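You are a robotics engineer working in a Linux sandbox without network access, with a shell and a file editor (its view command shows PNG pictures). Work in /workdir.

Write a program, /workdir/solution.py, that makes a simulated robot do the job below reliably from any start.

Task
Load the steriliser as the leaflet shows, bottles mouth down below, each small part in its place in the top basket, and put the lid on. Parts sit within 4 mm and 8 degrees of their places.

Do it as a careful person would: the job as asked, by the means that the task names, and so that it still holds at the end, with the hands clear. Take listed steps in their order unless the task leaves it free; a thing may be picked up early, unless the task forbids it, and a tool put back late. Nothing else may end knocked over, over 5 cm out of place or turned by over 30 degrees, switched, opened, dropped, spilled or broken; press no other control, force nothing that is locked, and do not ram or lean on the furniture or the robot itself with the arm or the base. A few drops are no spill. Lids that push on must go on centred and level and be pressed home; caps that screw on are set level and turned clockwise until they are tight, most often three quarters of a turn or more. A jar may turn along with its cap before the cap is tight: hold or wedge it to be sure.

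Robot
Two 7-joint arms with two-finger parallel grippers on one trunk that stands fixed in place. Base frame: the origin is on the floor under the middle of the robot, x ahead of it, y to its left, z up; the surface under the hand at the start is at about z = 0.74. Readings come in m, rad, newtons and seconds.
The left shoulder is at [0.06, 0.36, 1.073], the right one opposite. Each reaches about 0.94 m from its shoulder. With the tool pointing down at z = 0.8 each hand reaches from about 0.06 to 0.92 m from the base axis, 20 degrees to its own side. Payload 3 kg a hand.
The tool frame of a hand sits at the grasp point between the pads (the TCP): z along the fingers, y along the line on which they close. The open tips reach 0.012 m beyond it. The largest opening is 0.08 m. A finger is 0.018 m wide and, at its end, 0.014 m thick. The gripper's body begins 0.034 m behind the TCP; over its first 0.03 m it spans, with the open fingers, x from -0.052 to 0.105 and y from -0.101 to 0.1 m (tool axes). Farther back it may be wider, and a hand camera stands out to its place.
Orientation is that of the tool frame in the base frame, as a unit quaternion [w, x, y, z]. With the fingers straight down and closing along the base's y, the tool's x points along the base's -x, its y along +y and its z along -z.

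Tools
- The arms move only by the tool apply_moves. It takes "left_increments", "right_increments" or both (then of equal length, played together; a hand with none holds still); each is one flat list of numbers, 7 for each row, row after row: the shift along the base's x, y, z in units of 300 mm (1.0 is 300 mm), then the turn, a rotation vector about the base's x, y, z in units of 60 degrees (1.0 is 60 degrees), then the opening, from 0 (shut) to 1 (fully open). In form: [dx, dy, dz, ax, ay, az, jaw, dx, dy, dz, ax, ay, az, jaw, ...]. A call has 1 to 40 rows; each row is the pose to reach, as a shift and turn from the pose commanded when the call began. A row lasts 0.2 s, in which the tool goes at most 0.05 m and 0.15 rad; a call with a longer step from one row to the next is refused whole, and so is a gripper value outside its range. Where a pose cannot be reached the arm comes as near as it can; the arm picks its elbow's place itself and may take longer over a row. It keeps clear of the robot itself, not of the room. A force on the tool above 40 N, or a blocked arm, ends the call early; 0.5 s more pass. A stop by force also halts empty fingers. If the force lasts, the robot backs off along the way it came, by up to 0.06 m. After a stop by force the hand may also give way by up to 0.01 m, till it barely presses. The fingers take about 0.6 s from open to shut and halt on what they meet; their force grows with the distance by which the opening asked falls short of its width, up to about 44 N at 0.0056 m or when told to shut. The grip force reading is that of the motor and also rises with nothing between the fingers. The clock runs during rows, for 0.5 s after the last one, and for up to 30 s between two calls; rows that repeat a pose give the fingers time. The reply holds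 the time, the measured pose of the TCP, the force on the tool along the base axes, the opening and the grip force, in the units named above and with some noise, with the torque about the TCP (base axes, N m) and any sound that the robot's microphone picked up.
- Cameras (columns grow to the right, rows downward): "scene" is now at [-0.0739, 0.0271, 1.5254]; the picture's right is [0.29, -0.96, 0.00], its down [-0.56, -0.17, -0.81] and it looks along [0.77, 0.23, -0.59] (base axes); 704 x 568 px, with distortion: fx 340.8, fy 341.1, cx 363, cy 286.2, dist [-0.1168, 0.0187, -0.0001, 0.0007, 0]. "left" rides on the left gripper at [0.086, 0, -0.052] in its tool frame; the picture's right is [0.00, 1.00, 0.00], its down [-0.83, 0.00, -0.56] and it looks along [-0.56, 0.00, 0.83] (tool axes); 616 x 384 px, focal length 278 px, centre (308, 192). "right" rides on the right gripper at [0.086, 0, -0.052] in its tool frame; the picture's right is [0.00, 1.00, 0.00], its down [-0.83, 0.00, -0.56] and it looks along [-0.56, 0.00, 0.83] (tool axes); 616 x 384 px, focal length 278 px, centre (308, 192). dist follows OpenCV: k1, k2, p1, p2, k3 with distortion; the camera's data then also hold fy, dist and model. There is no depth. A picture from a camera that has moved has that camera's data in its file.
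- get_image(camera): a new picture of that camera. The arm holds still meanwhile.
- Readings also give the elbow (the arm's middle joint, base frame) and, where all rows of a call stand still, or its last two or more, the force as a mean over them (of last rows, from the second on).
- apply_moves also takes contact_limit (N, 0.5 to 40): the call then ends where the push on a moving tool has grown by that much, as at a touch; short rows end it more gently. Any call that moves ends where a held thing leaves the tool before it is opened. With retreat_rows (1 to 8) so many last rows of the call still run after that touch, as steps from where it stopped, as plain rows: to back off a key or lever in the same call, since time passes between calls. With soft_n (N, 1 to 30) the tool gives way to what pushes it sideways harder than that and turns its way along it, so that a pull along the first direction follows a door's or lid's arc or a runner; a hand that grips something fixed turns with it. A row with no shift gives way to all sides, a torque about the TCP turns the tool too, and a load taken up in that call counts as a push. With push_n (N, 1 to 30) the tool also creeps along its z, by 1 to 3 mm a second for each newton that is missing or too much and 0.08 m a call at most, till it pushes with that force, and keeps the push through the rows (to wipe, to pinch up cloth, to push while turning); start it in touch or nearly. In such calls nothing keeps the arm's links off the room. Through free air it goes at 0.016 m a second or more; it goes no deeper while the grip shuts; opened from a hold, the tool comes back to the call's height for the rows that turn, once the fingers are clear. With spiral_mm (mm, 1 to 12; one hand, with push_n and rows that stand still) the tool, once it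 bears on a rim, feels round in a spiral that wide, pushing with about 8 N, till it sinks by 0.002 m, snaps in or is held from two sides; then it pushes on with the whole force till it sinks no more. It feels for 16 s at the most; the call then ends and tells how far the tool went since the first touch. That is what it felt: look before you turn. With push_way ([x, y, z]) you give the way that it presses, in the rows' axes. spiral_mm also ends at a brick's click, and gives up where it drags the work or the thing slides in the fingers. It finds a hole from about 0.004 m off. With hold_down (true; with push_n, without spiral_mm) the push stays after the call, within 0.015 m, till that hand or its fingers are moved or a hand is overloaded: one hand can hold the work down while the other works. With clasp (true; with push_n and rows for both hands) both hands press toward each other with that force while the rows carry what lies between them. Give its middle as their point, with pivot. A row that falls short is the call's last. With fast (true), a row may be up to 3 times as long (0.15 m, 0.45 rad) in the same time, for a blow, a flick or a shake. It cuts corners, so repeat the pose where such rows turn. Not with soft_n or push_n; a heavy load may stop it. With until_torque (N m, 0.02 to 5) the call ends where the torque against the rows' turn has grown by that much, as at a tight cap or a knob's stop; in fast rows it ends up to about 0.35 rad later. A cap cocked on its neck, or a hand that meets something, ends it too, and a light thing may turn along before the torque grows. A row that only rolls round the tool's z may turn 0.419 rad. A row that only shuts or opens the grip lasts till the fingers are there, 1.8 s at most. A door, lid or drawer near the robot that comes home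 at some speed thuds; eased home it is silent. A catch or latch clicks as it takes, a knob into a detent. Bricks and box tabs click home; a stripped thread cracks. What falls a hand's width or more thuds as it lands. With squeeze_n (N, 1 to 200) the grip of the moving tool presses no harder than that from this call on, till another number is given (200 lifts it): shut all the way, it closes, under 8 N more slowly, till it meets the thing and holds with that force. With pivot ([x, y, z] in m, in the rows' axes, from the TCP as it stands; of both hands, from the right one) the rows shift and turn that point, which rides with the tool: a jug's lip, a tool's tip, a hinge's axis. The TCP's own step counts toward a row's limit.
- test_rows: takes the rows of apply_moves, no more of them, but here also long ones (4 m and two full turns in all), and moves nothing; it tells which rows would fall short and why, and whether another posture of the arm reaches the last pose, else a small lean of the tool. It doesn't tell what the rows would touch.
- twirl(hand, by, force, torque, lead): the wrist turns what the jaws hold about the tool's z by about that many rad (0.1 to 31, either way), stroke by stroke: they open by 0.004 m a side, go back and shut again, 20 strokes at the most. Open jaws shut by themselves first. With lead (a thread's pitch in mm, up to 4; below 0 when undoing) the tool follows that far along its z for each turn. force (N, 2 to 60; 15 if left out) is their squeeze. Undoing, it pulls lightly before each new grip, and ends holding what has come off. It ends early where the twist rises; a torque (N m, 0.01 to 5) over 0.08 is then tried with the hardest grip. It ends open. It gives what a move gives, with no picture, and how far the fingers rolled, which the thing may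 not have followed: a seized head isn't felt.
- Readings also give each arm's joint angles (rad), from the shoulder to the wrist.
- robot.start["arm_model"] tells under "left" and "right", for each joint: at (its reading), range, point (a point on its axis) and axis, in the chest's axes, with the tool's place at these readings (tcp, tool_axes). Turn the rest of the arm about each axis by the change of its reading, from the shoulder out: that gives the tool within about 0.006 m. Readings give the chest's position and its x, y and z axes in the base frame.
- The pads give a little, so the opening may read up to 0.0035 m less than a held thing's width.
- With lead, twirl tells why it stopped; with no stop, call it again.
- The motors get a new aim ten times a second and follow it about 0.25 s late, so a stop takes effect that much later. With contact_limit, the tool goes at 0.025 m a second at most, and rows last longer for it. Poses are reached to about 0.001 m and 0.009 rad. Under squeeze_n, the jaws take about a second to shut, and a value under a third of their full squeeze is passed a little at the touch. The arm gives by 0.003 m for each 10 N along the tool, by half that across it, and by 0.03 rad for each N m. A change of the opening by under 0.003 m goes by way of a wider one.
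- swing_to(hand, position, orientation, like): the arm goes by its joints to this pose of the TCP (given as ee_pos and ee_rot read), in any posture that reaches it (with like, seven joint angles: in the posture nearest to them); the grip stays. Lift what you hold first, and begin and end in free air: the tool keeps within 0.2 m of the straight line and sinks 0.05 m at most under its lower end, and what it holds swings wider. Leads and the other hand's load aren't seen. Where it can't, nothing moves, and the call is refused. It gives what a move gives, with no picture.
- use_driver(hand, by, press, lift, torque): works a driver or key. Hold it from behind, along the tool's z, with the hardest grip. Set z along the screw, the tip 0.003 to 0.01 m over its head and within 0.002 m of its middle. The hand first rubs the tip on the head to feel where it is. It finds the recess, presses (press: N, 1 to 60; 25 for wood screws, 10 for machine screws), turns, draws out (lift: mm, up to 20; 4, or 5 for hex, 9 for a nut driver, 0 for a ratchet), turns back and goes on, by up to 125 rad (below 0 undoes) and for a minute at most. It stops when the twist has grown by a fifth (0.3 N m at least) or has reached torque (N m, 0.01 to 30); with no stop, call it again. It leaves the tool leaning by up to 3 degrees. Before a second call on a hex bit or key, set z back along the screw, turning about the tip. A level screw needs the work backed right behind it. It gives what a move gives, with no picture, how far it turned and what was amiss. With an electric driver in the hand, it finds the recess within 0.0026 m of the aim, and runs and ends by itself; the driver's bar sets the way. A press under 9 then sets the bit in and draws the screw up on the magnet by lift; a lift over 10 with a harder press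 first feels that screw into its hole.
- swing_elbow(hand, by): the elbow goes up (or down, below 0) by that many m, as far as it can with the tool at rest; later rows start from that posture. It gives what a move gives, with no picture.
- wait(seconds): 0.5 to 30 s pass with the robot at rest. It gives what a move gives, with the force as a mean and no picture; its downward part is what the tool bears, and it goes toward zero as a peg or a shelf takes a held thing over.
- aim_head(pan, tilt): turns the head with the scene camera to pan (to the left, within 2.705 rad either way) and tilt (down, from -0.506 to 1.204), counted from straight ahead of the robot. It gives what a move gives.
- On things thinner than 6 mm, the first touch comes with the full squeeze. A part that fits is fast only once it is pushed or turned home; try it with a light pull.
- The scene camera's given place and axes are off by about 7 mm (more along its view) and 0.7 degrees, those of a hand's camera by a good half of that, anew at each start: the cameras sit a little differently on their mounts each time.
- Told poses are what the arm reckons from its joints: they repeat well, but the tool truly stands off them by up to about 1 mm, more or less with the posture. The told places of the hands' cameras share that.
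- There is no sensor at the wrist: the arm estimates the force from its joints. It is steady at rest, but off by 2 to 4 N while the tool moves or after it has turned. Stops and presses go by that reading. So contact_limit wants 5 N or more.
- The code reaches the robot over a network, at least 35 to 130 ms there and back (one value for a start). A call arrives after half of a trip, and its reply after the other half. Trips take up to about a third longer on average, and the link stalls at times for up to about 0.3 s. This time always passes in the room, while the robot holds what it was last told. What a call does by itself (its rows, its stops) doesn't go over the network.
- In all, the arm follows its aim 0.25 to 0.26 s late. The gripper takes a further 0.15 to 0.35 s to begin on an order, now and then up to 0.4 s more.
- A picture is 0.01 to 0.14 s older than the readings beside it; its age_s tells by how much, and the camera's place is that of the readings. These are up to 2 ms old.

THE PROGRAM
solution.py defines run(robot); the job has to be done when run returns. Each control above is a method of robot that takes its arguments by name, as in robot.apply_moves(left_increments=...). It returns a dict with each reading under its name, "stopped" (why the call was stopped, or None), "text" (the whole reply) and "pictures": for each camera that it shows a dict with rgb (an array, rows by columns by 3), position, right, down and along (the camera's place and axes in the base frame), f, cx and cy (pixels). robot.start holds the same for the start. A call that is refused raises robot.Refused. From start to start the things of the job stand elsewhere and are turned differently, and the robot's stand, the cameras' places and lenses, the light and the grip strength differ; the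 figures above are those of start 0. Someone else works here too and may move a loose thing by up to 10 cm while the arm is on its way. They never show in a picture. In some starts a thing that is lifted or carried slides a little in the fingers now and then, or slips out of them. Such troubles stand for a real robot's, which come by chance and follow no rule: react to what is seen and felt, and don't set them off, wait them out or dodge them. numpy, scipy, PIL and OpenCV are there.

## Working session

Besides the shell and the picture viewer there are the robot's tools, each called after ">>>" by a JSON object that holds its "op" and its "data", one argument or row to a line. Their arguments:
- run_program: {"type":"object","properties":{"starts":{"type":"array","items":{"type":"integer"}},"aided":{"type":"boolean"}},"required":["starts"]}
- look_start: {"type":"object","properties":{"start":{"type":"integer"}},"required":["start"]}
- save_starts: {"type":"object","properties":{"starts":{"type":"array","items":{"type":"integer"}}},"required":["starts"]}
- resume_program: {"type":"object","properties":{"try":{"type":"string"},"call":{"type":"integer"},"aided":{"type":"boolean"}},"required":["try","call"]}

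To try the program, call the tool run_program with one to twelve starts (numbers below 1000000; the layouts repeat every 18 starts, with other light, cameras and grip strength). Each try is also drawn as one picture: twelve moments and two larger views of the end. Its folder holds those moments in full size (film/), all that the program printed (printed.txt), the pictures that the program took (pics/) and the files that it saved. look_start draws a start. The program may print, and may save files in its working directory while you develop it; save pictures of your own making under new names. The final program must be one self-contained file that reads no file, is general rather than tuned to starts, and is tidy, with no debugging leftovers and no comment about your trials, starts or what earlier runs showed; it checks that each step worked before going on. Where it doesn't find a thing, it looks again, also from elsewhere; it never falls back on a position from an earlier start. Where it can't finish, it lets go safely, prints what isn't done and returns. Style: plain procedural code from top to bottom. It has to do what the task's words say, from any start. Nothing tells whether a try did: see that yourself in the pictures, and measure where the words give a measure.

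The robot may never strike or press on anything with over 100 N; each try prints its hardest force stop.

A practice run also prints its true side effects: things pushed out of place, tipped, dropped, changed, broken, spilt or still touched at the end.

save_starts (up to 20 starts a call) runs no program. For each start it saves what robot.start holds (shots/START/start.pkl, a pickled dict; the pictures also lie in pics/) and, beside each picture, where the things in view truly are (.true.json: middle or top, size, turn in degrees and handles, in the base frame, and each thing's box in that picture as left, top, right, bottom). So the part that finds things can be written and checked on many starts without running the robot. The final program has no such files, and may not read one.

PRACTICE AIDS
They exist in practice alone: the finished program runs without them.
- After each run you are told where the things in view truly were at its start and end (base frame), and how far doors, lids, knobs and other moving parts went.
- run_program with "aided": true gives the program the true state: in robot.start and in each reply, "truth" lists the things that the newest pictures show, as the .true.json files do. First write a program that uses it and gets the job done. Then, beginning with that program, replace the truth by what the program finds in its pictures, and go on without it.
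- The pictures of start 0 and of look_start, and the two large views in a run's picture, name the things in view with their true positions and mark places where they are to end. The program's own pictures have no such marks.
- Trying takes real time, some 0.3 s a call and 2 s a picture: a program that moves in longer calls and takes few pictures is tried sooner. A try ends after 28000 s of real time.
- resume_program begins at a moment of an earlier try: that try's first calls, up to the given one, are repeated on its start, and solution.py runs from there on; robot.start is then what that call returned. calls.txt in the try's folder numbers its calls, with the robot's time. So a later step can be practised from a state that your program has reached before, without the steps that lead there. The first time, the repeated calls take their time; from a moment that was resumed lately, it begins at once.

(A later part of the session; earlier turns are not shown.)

View /workdir/pics/a.png

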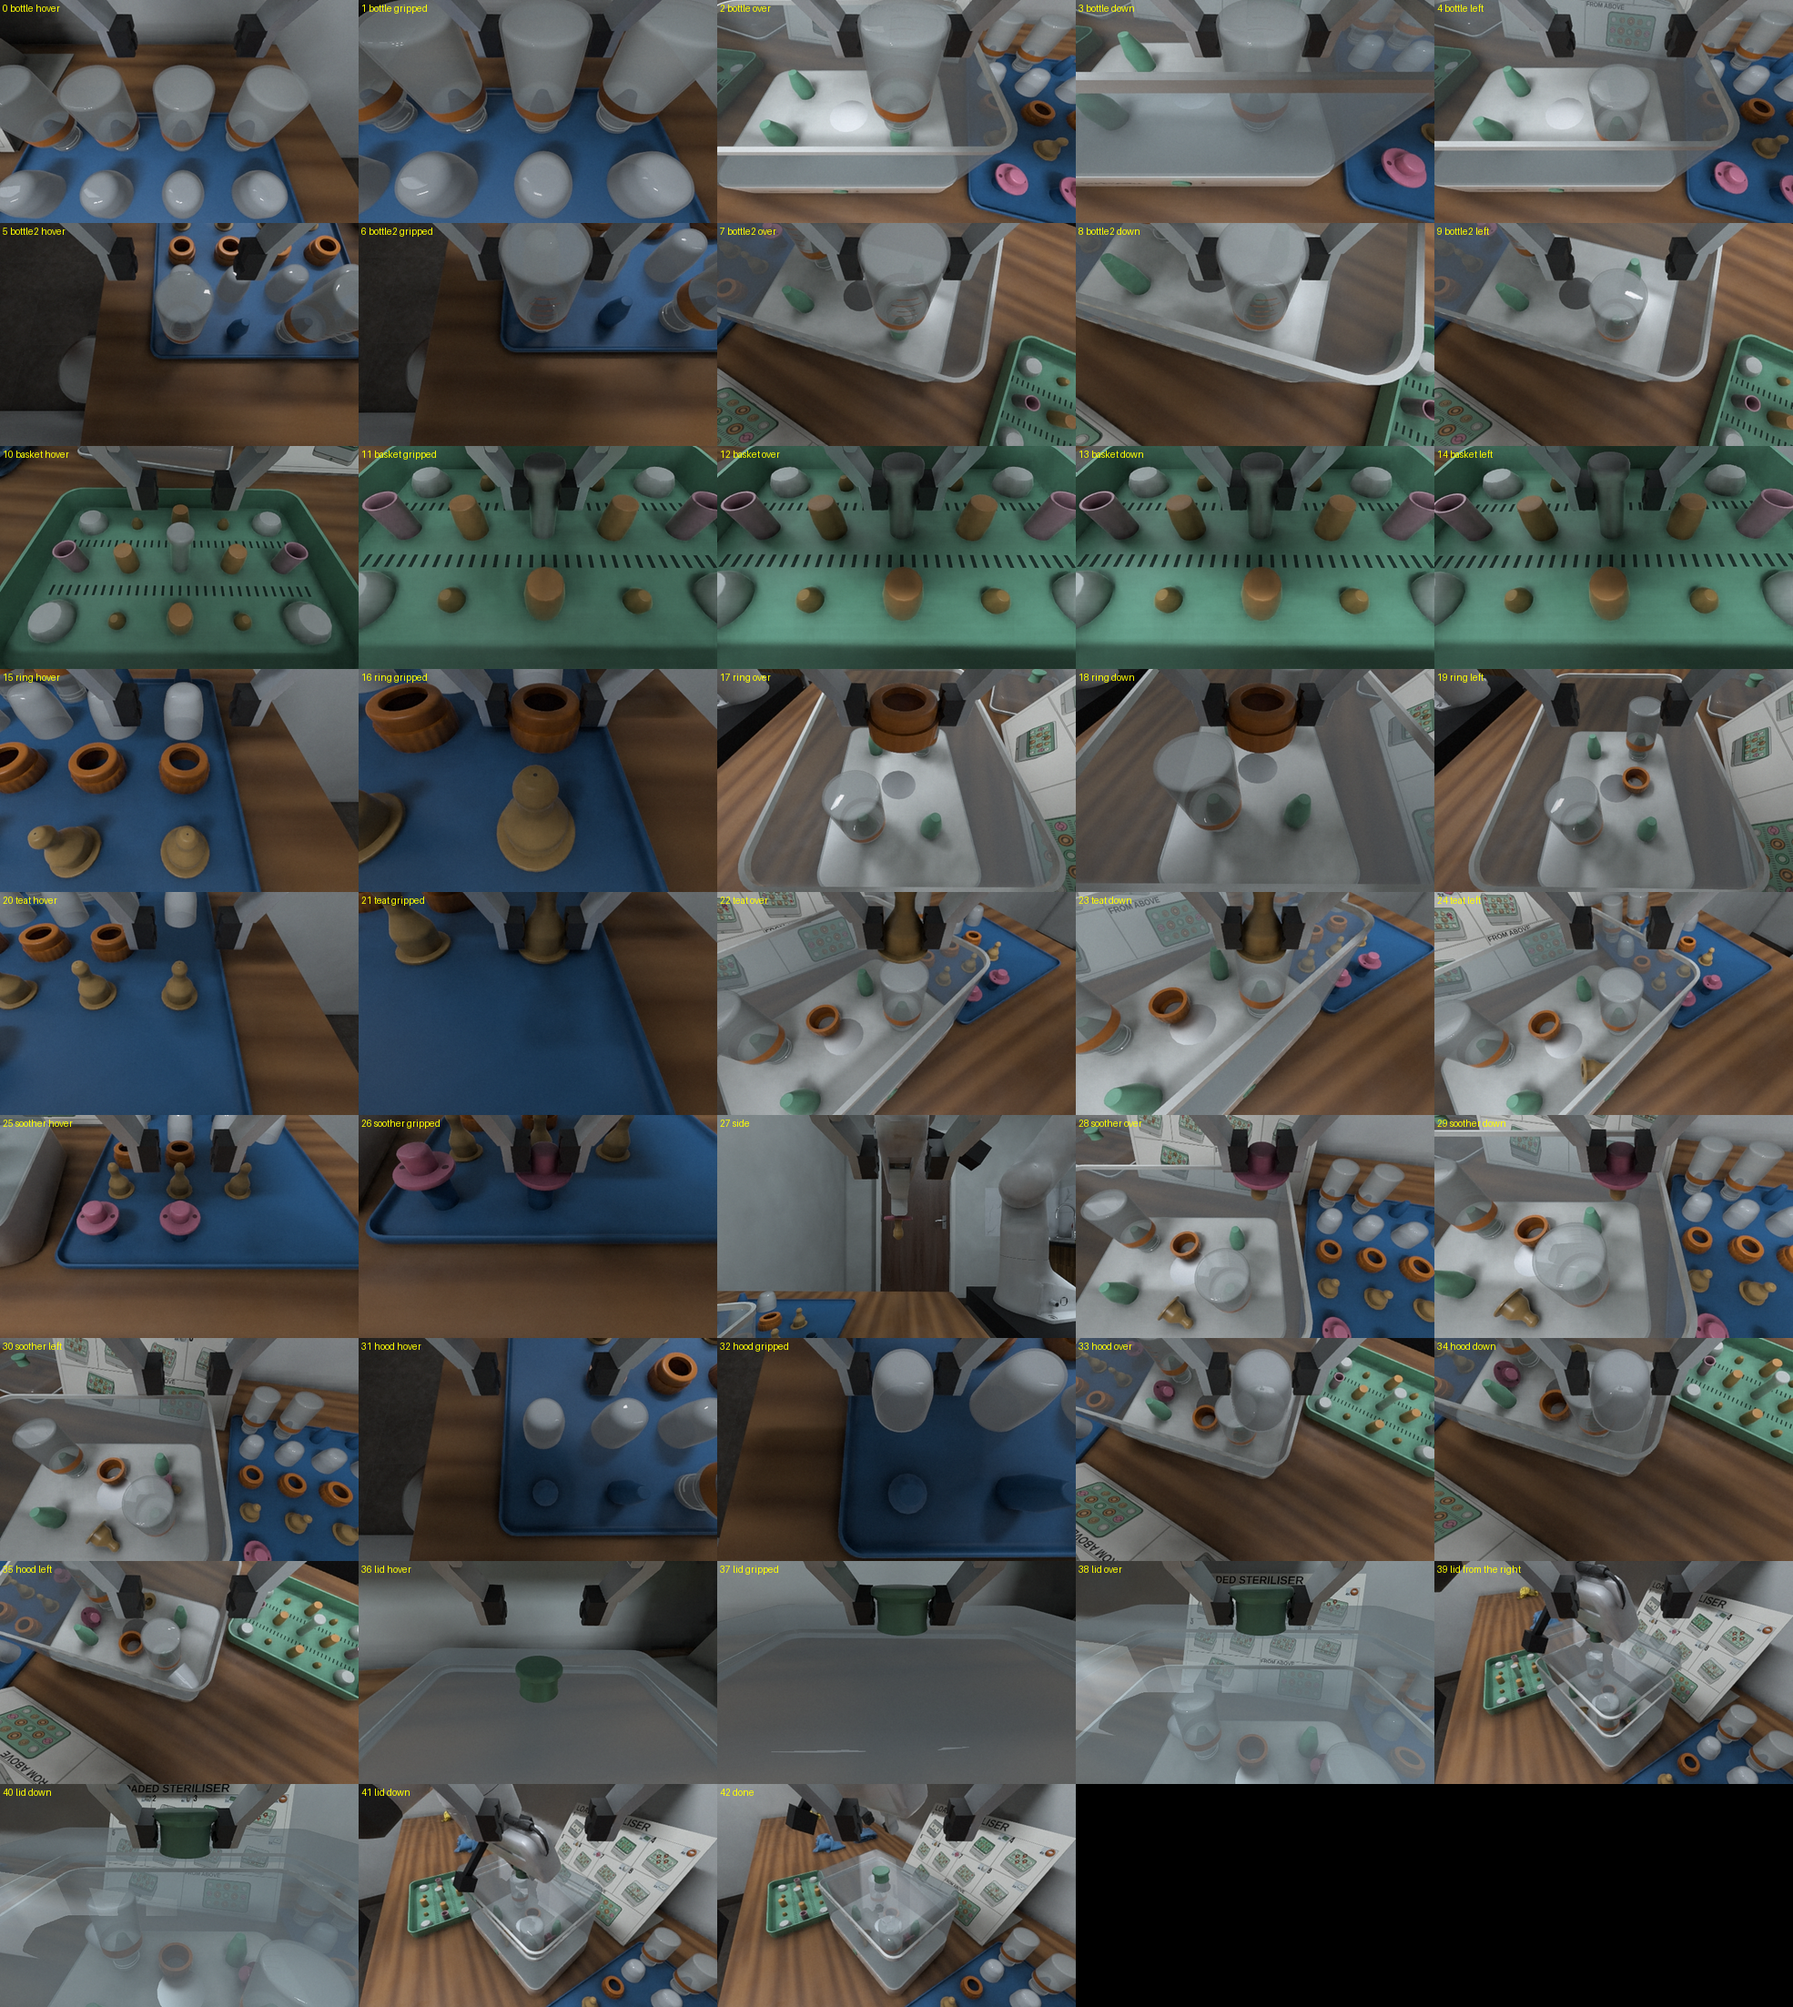

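```bash
cd /workdir; sed -n '/basket hover/,/basket left/p' runs/005_start0/printed.txt | cut -c1-400; grep -n "ring hover" -A4 runs/005_start0/printed.txt | cut -c1-200
```

```text
snap 10 left basket hover
l t65.0 [0.616  0.4895 0.783 ] err [-0.4 -0.5  0.2] rot 0.3 F [-0.9, -0.1, 0.6] w 0.034 0.0 None []
l t66.7 [0.616  0.4895 0.783 ] err [-0.4 -0.2 -0.5] rot 0.3 F [-0.7, 0.8, 1.2] w 0.0178 44.1 None []
snap 11 left basket gripped
l t68.5 [0.616  0.4895 0.98  ] err [-0.1 -0.6  0.6] rot 0.3 F [0.8, 1.6, -1.1] w 0.0178 44.1 None []
l t71.1 [0.606  0.1075 0.98  ] err [-0.7 -1.2  0.6] rot 0.3 F [-0.8, 1.2, -2.1] w 0.0178 43.9 None []
l t72.1 [0.606  0.1075 0.9535] err [-0.6 -0.2  0.2] rot 0.3 F [-0.1, 0.9, -0.9] w 0.0178 44.4 None []
snap 12 left basket over
l t73.7 [0.606  0.1075 0.9315] err [-0.4 -0.4  0.5] rot 0.3 F [0.2, -0.5, -1.0] w 0.0178 44.4 None []
snap 13 left basket down
l t75.4 [0.606  0.1075 0.9315] err [-0.2 -3.2  1.5] rot 0.3 F [3.2, -7.2, 0.7] w 0.0289 0.0 None []
l t76.4 [0.606  0.1075 0.9835] err [ 0.  -0.3 -0.8] rot 0.3 F [1.1, 0.1, -2.6] w 0.0297 0.1 None []
snap 14 left basket left
59:snap 15 right ring hover
60-r t85.4 [ 0.7    -0.328   0.7605] err [0.3 0.4 2.2] rot 0.4 F [-0.9, -0.9, 4.1] w 0.054 0.1 None []
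61-r t87.4 [ 0.7    -0.328   0.7605] err [ 0.4 -0.5  2.4] rot 0.3 F [-1.0, -2.6, 3.4] w 0.041 17.5 None []
62-snap 16 right ring gripped
63-r t89.3 [ 0.7   -0.328  0.99 ] err [0.  0.9 0.6] rot 0.1 F [0.3, -0.2, -3.7] w 0.041 17.6 None []
```

```bash
cd /workdir; ls; ls dev runs; cat dev/lib.py; cat dev/explore_head.py
```

```text
dev
pics
runs
shots
solution.py
start0
dev:
basket.pkl
colstat.py
explore_head.py
fit2.py
fit3.py
fit_basket.py
he0.pkl
he0b.pkl
layouts.py
lib.py
mont.py
rect.py
shapefit.py
sift_cal.py

runs:
002_start0
003_start0
004_start0
005_start0
import numpy as np, pickle, cv2
from scipy.spatial.transform import Rotation as Rot
from PIL import Image, ImageDraw
def load(run): return pickle.load(open(f'/workdir/runs/{run}/shots.pkl','rb'))
def sheet(imgs,out,cols=3,scale=1.0,labels=None,rot=True):
    ims=[Image.fromarray(np.ascontiguousarray(i)) for i in imgs]
    if rot: ims=[i.rotate(180) for i in ims]
    w=int(max(i.size[0] for i in ims)*scale);h=int(max(i.size[1] for i in ims)*scale)
    rows=(len(ims)+cols-1)//cols
    M=Image.new('RGB',(w*cols,h*rows))
    for k,i in enumerate(ims):
        i=i.resize((int(i.size[0]*scale),int(i.size[1]*scale)),Image.LANCZOS)
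        ImageDraw.Draw(i).text((3,3),str(labels[k] if labels else k),fill=(255,255,0))
        M.paste(i,((k%cols)*w,(k//cols)*h))
    M.save(out)
def axes(p):
    A=np.array([p['right'],p['down'],p['along']],float).T
    u,_,vt=np.linalg.svd(A); return u@vt
def campose(p,he):
    R=axes(p); return R@Rot.from_rotvec(he[:3]).as_matrix(), np.array(p['position'])+R@he[3:6]
def proj(p,he,X):
    R,c=campose(p,he); Y=(np.atleast_2d(X)-c)@R
    return np.c_[p['f']*Y[:,0]/Y[:,2]+p['cx'],p['f']*Y[:,1]/Y[:,2]+p['cy']]
import numpy as np, pickle, json
from scipy.spatial.transform import Rotation as Rot
DOWN = Rot.from_quat([0,1,0,0])
Ry=lambda a: Rot.from_euler('y',a,degrees=True)
Rz=lambda a: Rot.from_euler('z',a,degrees=True)
Rx=lambda a: Rot.from_euler('x',a,degrees=True)
cmd={}; shots=[]; RB=[None]; jaw={'left':1.0,'right':1.0}; last=[None]
def init(robot):
    RB[0]=robot; st=robot.start; last[0]=st
    for h in ('left','right'):
        q = st[h+'_ee_rot']
        cmd[h] = [np.array(st[h+'_ee_pos']), Rot.from_quat([q[1],q[2],q[3],q[0]])]
        jaw[h]=min(1.0,st[h+'_grip_width']/0.0799)
def go(h, p, R=None, j=None, step=0.04, hold=0, **kw):
    p0,R0 = cmd[h]
    if R is None: R=R0
    if j is not None: jaw[h]=j
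    d = np.array(p)-p0; w = (R*R0.inv()).as_rotvec()
    n = int(max(np.linalg.norm(d)/step, np.linalg.norm(w)/0.12))+1
    rows=[]
    for i in list(range(1,n+1))+[n]*hold:
        rows += list(d*i/n/0.3)+list(w*i/n/(np.pi/3))+[jaw[h]]
    r = RB[0].apply_moves(**{h+'_increments':[float(x) for x in rows]},**kw)
    last[0]=r
    q=r[h+'_ee_rot']; Rm=Rot.from_quat([q[1],q[2],q[3],q[0]])
    err=np.array(r[h+'_ee_pos'])-p
    if r['stopped'] or np.linalg.norm(err)>0.004: cmd[h]=[np.array(r[h+'_ee_pos']),Rm]
    else: cmd[h]=[np.array(p,float),R]
    extra=[l for l in r['text'].split('\n') if not any(l.startswith(k) for k in ('stops so far','left_','right_','chest','head','time_s','left joints','right joints'))]
    print(h[0],'t%.1f'%r['time_s'],np.round(p,4),'err',np.round(err*1000,1),'rot %.1f'%np.degrees((Rm*R.inv()).magnitude()),'F',r[h+'_wrist_force'],'w',r[h+'_grip_width'],r[h+'_grip_force'],r['stopped'],extra)
    return r
def snap(h,tag=''):
    r = RB[0].get_image(camera=h)
    p=r['pictures'][h]; p['cam']=h; p['tag']=tag; p['state']={k:v for k,v in last[0].items() if k not in('pictures','text','arm_model')}; p['truth']=r.get('truth')
    shots.append(p); print('snap',len(shots)-1,h,tag)
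def view(h,target,dist,yaw,off,tag=''):
    """camera looks at target from dist, off degrees from the vertical"""
    R=Rz(yaw)*Ry(34-off)*DOWN
    along=R.apply([-0.56,0,0.83]); along/=np.linalg.norm(along)
    c=np.array(target)-along*dist
    go(h,c-R.apply([0.086,0,-0.052]),R,hold=1); snap(h,tag)
def save(): pickle.dump(shots,open('shots.pkl','wb'))
```

```bash
cd /workdir; cat dev/shapefit.py; cat solution.py | head -120
```

```text
import sys; sys.path.insert(0,'/workdir/dev')
from lib import *
from scipy.optimize import least_squares
from scipy.ndimage import map_coordinates
# dev-only shape measuring. a solid: dict(c=(x,y),core=(a,b),prof=[(r,z)],crease=[idx]) in mm
def ring_samples(core,rmax,sp):
    a,b=core; n=max(4,int(np.pi/2*rmax/sp)); S=[];U=[]
    for q in range(4):
        sx,sy=[(1,1),(-1,1),(-1,-1),(1,-1)][q]; nx,ny=[(1,1),(-1,1),(-1,-1),(1,-1)][(q+1)%4]
        for i in range(n):
            t=(q+i/n)*np.pi/2; S.append((sx,sy)); U.append((np.cos(t),np.sin(t)))
        L=2*(a if q%2==0 else b); m=int(L/sp/1.5); t=(q+1)*np.pi/2
        for i in range(m):
            S.append((sx+(nx-sx)*i/m,sy+(ny-sy)*i/m)); U.append((np.cos(t),np.sin(t)))
    return np.array(S,float),np.array(U)
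def topo(s,eye,sp=2.5):
    prof=np.array(s['prof'],float); core=np.array(s.get('core',(0,0)),float)
    S,U=ring_samples(core,prof[:,0].max(),sp); B=np.array(s['c'])+S*core
    d=np.diff(prof,axis=0); L=np.linalg.norm(d,axis=1); n=np.c_[d[:,1],-d[:,0]]/L[:,None]
    rad=((eye[:2]-B)*U).sum(1)
    f=n[:,:1]*(rad[None]-prof[:-1,:1])+n[:,1:]*(eye[2]-prof[:-1,1:]); fr=f>0
    out=[]; M=len(d); closed=np.allclose(prof[0],prof[-1])
    for j in range(0 if closed else 1,M):
        cvx=d[j-1,0]*d[j,1]-d[j-1,1]*d[j,0]>0
        sel=((fr[j-1]!=fr[j])&cvx)
        if j in s.get('crease',[]): sel|=fr[j-1]&fr[j]
        if j in s.get('skip',[]): continue
        m=n[j-1]+n[j]
        for k in np.nonzero(sel)[0]: out.append((j,*S[k],*U[k],-U[k,1],U[k,0],0,m[0]*U[k,0],m[0]*U[k,1],m[1]))
    for j in range(M):
        if n[j,0]<=0.05: continue
        for k in np.nonzero(fr[j]!=np.roll(fr[j],-1))[0]:
            k2=(k+1)%len(U); w=f[j,k]/(f[j,k]-f[j,k2]); u=U[k]*(1-w)+U[k2]*w; u/=np.linalg.norm(u); ss=S[k]*(1-w)+S[k2]*w
            m=max(1,int(L[j]/sp))
            for i in range(m): out.append((j+(i+.5)/m,*ss,*u,d[j,0]*u[0]/L[j],d[j,0]*u[1]/L[j],d[j,1]/L[j],n[j,0]*u[0],n[j,0]*u[1],n[j,1]))
    return np.array(out).reshape(-1,11)
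def points(s,T):
    prof=np.array(s['prof'],float); i=np.arange(len(prof))
    r=np.interp(T[:,0],i,prof[:,0]); z=np.interp(T[:,0],i,prof[:,1])
    return np.c_[np.array(s['c'])+T[:,1:3]*np.array(s.get('core',(0,0)))+r[:,None]*T[:,3:5],z]
def inside(s,X):
    prof=np.array(s['prof'],float); img=np.zeros((1000,400),np.uint8)
    pp=prof.copy(); pp[pp[:,0]==0,0]=-3
    cv2.fillPoly(img,[np.round((pp+[0,20])*4).astype(np.int32)],1); img=cv2.erode(img,np.ones((3,3),np.uint8))
    q=np.maximum(abs(X[...,:2]-s['c'])-s.get('core',(0,0)),0); r=np.hypot(q[...,0],q[...,1])
    return img[np.clip(((X[...,2]+20)*4).astype(int),0,999),np.clip((r*4).astype(int),0,399)]>0
def world(pose,X):
    return Rot.from_euler('z',pose[3],degrees=True).apply(X/1000)+pose[:3]
def measure(p,he,solids,pose,rng,occ=()):
    R,c=campose(p,he); Ro=Rot.from_euler('z',pose[3],degrees=True); eye=Ro.inv().apply(c-pose[:3])*1000
    if 'sm' not in p: p['sm']=cv2.GaussianBlur(p['rgb'].astype(np.float32),(0,0),0.7)
    obs=[]
    for si,s in enumerate(solids):
        if s.get('ghost'): continue
        T=topo(s,eye)
        if not len(T): continue
        X=points(s,T); d=eye-X; d/=np.linalg.norm(d,axis=1)[:,None]
        ray=(X+0.3*T[:,8:11])[:,None]+d[:,None]*np.arange(1.5,120,1.0)[None,:,None]
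        vis=np.ones(len(X),bool)
        for o in solids: vis&=~inside(o,ray).any(1)
        q=proj(p,he,world(pose,X)); t=proj(p,he,world(pose,X+0.1*T[:,5:8]))-q; o=proj(p,he,world(pose,X+0.1*T[:,8:11]))-q
        t/=np.linalg.norm(t,axis=1)[:,None]; n=np.c_[t[:,1],-t[:,0]]; n*=np.where((n*o).sum(1)<0,-1,1)[:,None]
        vis&=(q[:,0]>8)&(q[:,0]<608)&(q[:,1]>8)&(q[:,1]<376)&~((q[:,1]>262)&((q[:,0]<205)|(q[:,0]>390)))&(((world(pose,X)-c)@R[:,2])>0.03)
        T,q,n,t=T[vis],q[vis],n[vis],t[vis]
        if not len(T): continue
        ss=np.arange(-rng-1,rng+1.01,0.25)
        pr=0
        for k in (-1,0,1):
            g=(q+k*t)[:,None]+n[:,None]*ss[None,:,None]
            pr=pr+np.stack([map_coordinates(p['sm'][...,ch],[g[...,1],g[...,0]],order=1) for ch in range(3)],-1)/3
        dd=pr[:,4:]-pr[:,:-4]; lum=dd.mean(-1,keepdims=True)
        g=np.linalg.norm(dd-lum*0.5,axis=-1); s2=ss[2:-2]
        pk=np.zeros_like(g,bool); pk[:,1:-1]=(g[:,1:-1]>=g[:,:-2])&(g[:,1:-1]>g[:,2:])
        sc=g*pk*np.exp(-0.5*(s2/rng)**2); b=sc.argmax(1); i=np.arange(len(b)); ok=sc[i,b]>3
        b=np.clip(b,1,g.shape[1]-2); off=s2[b]+0.25*0.5*(g[i,b-1]-g[i,b+1])/np.minimum(g[i,b-1]-2*g[i,b]+g[i,b+1],-1e-6)
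        obs.append((si,T[ok],(q+n*off[:,None])[ok],n[ok],q))
    return obs
def fit(S,he,make,par,free,views,rngs=(5,3,2,1.5,1.5),fit_he=(),verbose=True):
    par=dict(par); he={k:v.copy() for k,v in he.items()}
    for rng in rngs:
        solids,pose=make(par); O=[(S[v],measure(S[v],he[S[v]['cam']],solids,np.array(pose),rng)) for v in views]
        def unpack(x):
            q=dict(par); h=dict(he)
            for k,v in zip(free,x): q[k]=par[k]+v
            for i,c in enumerate(fit_he): h[c]=he[c]+x[len(free)+6*i:len(free)+6*i+6]*np.array([3,3,3,1,1,1])*1e-3
            return q,h
        def res(x):
            q,h=unpack(x); solids,pose=make(q); pose=np.array(pose); out=[]
            for p,obs in O:
                if not obs: continue
                X=np.concatenate([points(solids[si],T) for si,T,*_ in obs]); e=np.concatenate([o[2] for o in obs]); n=np.concatenate([o[3] for o in obs])
                out.append(((proj(p,h[p['cam']],world(pose,X))-e)*n).sum(1))
            return np.concatenate(out+[x*0.15])
        r=least_squares(res,np.zeros(len(free)+6*len(fit_he)),loss='cauchy',f_scale=rng/4,max_nfev=8,diff_step=None)
        par,he=unpack(r.x)
    if verbose:
        print('n',len(r.fun),'med %.2f'%np.median(abs(r.fun)),{k:round(float(par[k]),2) for k in free})
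        for c in fit_he: print(c,np.round(np.degrees(he[c][:3]),2),np.round(he[c][3:]*1000,2))
    return par,he
def overlay(p,he,solids,pose,k=3,box=None):
    obs=measure(p,he,solids,np.array(pose),1.5); im=cv2.resize(p['rgb'],None,fx=k,fy=k,interpolation=cv2.INTER_CUBIC)
    im=np.clip(im*1.3,0,255).astype(np.uint8)
    Q=np.concatenate([o[4] for o in obs])
    for q in Q: cv2.circle(im,tuple(np.round(((q+.5)*k-.5)*16).astype(int)),16,(255,0,0),-1,cv2.LINE_AA,4)
    a=np.maximum(Q.min(0)-8,0).astype(int)*k; b=(Q.max(0)+8).astype(int)*k
    return im[a[1]:b[1],a[0]:b[0]]
import numpy as np, pickle, json
from scipy.spatial.transform import Rotation as Rot
DOWN = Rot.from_quat([0,1,0,0])
Ry=lambda a: Rot.from_euler('y',a,degrees=True)
Rz=lambda a: Rot.from_euler('z',a,degrees=True)
Rx=lambda a: Rot.from_euler('x',a,degrees=True)
cmd={}; shots=[]; RB=[None]; jaw={'left':1.0,'right':1.0}; last=[None]
def init(robot):
    RB[0]=robot; st=robot.start; last[0]=st
    for h in ('left','right'):
        q = st[h+'_ee_rot']
        cmd[h] = [np.array(st[h+'_ee_pos']), Rot.from_quat([q[1],q[2],q[3],q[0]])]
        jaw[h]=min(1.0,st[h+'_grip_width']/0.0799)
def go(h, p, R=None, j=None, step=0.04, hold=0, **kw):
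    p0,R0 = cmd[h]
    if R is None: R=R0
    if j is not None: jaw[h]=j
    d = np.array(p)-p0; w = (R*R0.inv()).as_rotvec()
    n = int(max(np.linalg.norm(d)/step, np.linalg.norm(w)/0.12))+1
    rows=[]
    for i in list(range(1,n+1))+[n]*hold:
        rows += list(d*i/n/0.3)+list(w*i/n/(np.pi/3))+[jaw[h]]
    r = RB[0].apply_moves(**{h+'_increments':[float(x) for x in rows]},**kw)
    last[0]=r
    q=r[h+'_ee_rot']; Rm=Rot.from_quat([q[1],q[2],q[3],q[0]])
    err=np.array(r[h+'_ee_pos'])-p
    if r['stopped'] or np.linalg.norm(err)>0.004: cmd[h]=[np.array(r[h+'_ee_pos']),Rm]
    else: cmd[h]=[np.array(p,float),R]
    extra=[l for l in r['text'].split('\n') if not any(l.startswith(k) for k in ('stops so far','left_','right_','chest','head','time_s','left joints','right joints'))]
    print(h[0],'t%.1f'%r['time_s'],np.round(p,4),'err',np.round(err*1000,1),'rot %.1f'%np.degrees((Rm*R.inv()).magnitude()),'F',r[h+'_wrist_force'],'w',r[h+'_grip_width'],r[h+'_grip_force'],r['stopped'],extra)
    return r
def snap(h,tag=''):
    r = RB[0].get_image(camera=h)
    p=r['pictures'][h]; p['cam']=h; p['tag']=tag; p['state']={k:v for k,v in last[0].items() if k not in('pictures','text','arm_model')}; p['truth']=r.get('truth')
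    shots.append(p); print('snap',len(shots)-1,h,tag)
def view(h,target,dist,yaw,off,tag=''):
    """camera looks at target from dist, off degrees from the vertical"""
    R=Rz(yaw)*Ry(34-off)*DOWN
    along=R.apply([-0.56,0,0.83]); along/=np.linalg.norm(along)
    c=np.array(target)-along*dist
    go(h,c-R.apply([0.086,0,-0.052]),R,hold=1); snap(h,tag)
def save(): pickle.dump(shots,open('shots.pkl','wb'))
def look(h,cam,target,up=(0,0,1),tag=''):
    a=np.array(target,float)-cam; a/=np.linalg.norm(a)
    r=-np.cross(a,up); r/=np.linalg.norm(r); d=np.cross(a,r)
    C=np.array([[0,1,0],[-0.829,0,-0.559],[-0.559,0,0.829]]).T
    R=Rot.from_matrix(np.array([r,d,a]).T@C.T)
    go(h,np.array(cam)-R.apply([0.086,0,-0.052]),R,hold=1); snap(h,tag)
def grip(h,j,**kw):
    go(h,cmd[h][0],j=j,hold=2,**kw)
def turn(h,yaw0,yaw1,tilt=0):
    for y in np.linspace(yaw0,yaw1,3)[1:]: go(h,cmd[h][0],Rz(y)*Ry(tilt)*DOWN)
BY=-76.7
def B(u,v,z): return np.array([0.606,0.1075,0])+Rz(BY).apply([u,v,z])
Z=np.array([0,0,1.0])
def transfer(h,p,y0,q,y1,tilt,w,tag,zt,hov,sq=20,show=False):
    p=np.array(p); R0=Rz(y0)*Ry(tilt)*DOWN; R1=Rz(y1)*Ry(tilt)*DOWN
    go(h,[p[0],p[1],zt],R0,j=(w+0.012)/0.08); go(h,p+0.05*Z); snap(h,tag+' hover')
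    go(h,p,step=0.02); grip(h,0,squeeze_n=sq); snap(h,tag+' gripped')
    go(h,[p[0],p[1],zt])
    if show:
        go(h,[0.42,-0.1,zt]); go('left',[0.42,0.2,zt],Rz(-90)*Ry(-20)*DOWN)
        look('left',[0.42,0.1,zt-0.025],[0.42,-0.1,zt-0.025],tag='side'); go('left',[0.42,0.35,1.05],DOWN)
    go(h,[q[0],q[1],zt],R1); go(h,q+hov*Z,hold=1); snap(h,tag+' over')
    go(h,q-0.002*Z,contact_limit=5); snap(h,tag+' down'); grip(h,(w+0.008)/0.08)
    go(h,q+0.05*Z); snap(h,tag+' left'); go(h,[q[0],q[1],zt])
def run(robot):
    init(robot)
    r=robot.test_rows(right_increments=[1.0,0,-0.5,0,0,0,1, 1.5,0,-0.5,0,0,0,1, 0,0,0,0,0,3,1, 0,0,0,0,0,-3,1]); print(r)
    go('left',[0.42,0.4,1.05],DOWN)
    transfer('right',[0.828,-0.256,0.835],0,B(0.072,-0.04,0.876),13,0,0.048,'bottle',1.01,0.055)
    turn('right',13,180)
    transfer('right',[0.828,-0.328,0.835],180,B(-0.072,0.04,0.876),210,18,0.048,'bottle2',1.01,0.055)
    go('right',[0.45,-0.3,1.05],Rz(180)*DOWN); turn('right',180,0)
    transfer('left',[0.616,0.4895,0.783],4,B(0,0,0.8905+0.043),4+BY+86,0,0.022,'basket',0.98,0.02,sq=200)
    go('left',[0.42,0.4,1.05],DOWN)
    F=0.8941
    transfer('right',[0.7,-0.328,0.7605],0,B(0.052,0,F+0.0165),BY+180,0,0.042,'ring',0.99,0.04)
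    transfer('right',[0.636,-0.328,0.7605],0,B(0.052,-0.056,F+0.0165),BY+45,0,0.024,'teat',0.99,0.035)
    transfer('right',[0.572,-0.184,0.7875],0,B(0.104,0,0.8905+0.0274+0.0155),BY+90,0,0.018,'soother',0.99,0.04,show=True)
    go('right',[0.6,-0.3,1.0],DOWN); turn('right',0,180)
    transfer('right',[0.764,-0.328,0.7825],180,B(-0.104,0.056,F+0.0385),210,20,0.042,'hood',1.01,0.04)
    go('right',[0.45,-0.3,1.05],Rz(180)*DOWN); turn('right',180,0)
    go('left',[0.7,0.5,0.95],Rz(-10)*Ry(-25)*DOWN)
    transfer('left',[0.9035,0.5455,0.794],-10.2,B(0,0,0.9155+0.054),BY+90,-25,0.032,'lid',0.88,0.02,sq=200) if False else None
    go('left',[0.9035,0.5455,0.85],Rz(-10.2)*Ry(-25)*DOWN,j=0.6); snap('left','lid hover')
    go('left',[0.9035,0.5455,0.794],step=0.02); grip('left',0,squeeze_n=200); snap('left','lid gripped')
    go('left',[0.9035,0.5455,0.82]); go('left',[0.65,0.5,0.95]); go('left',[0.62,0.45,1.03])
    go('left',B(0,0,1.03),Rz(BY+90)*Ry(-25)*DOWN); go('left',B(0,0,0.99),hold=1); snap('left','lid over')
    view('right',B(0.05,0,0.92),0.32,60,50,'lid from the right')
    go('left',B(0,0,0.96),contact_limit=15); snap('left','lid down'); snap('right','lid down'); grip('left',0.6)
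    go('left',B(0,0,1.05)); snap('right','done')
    save()
```

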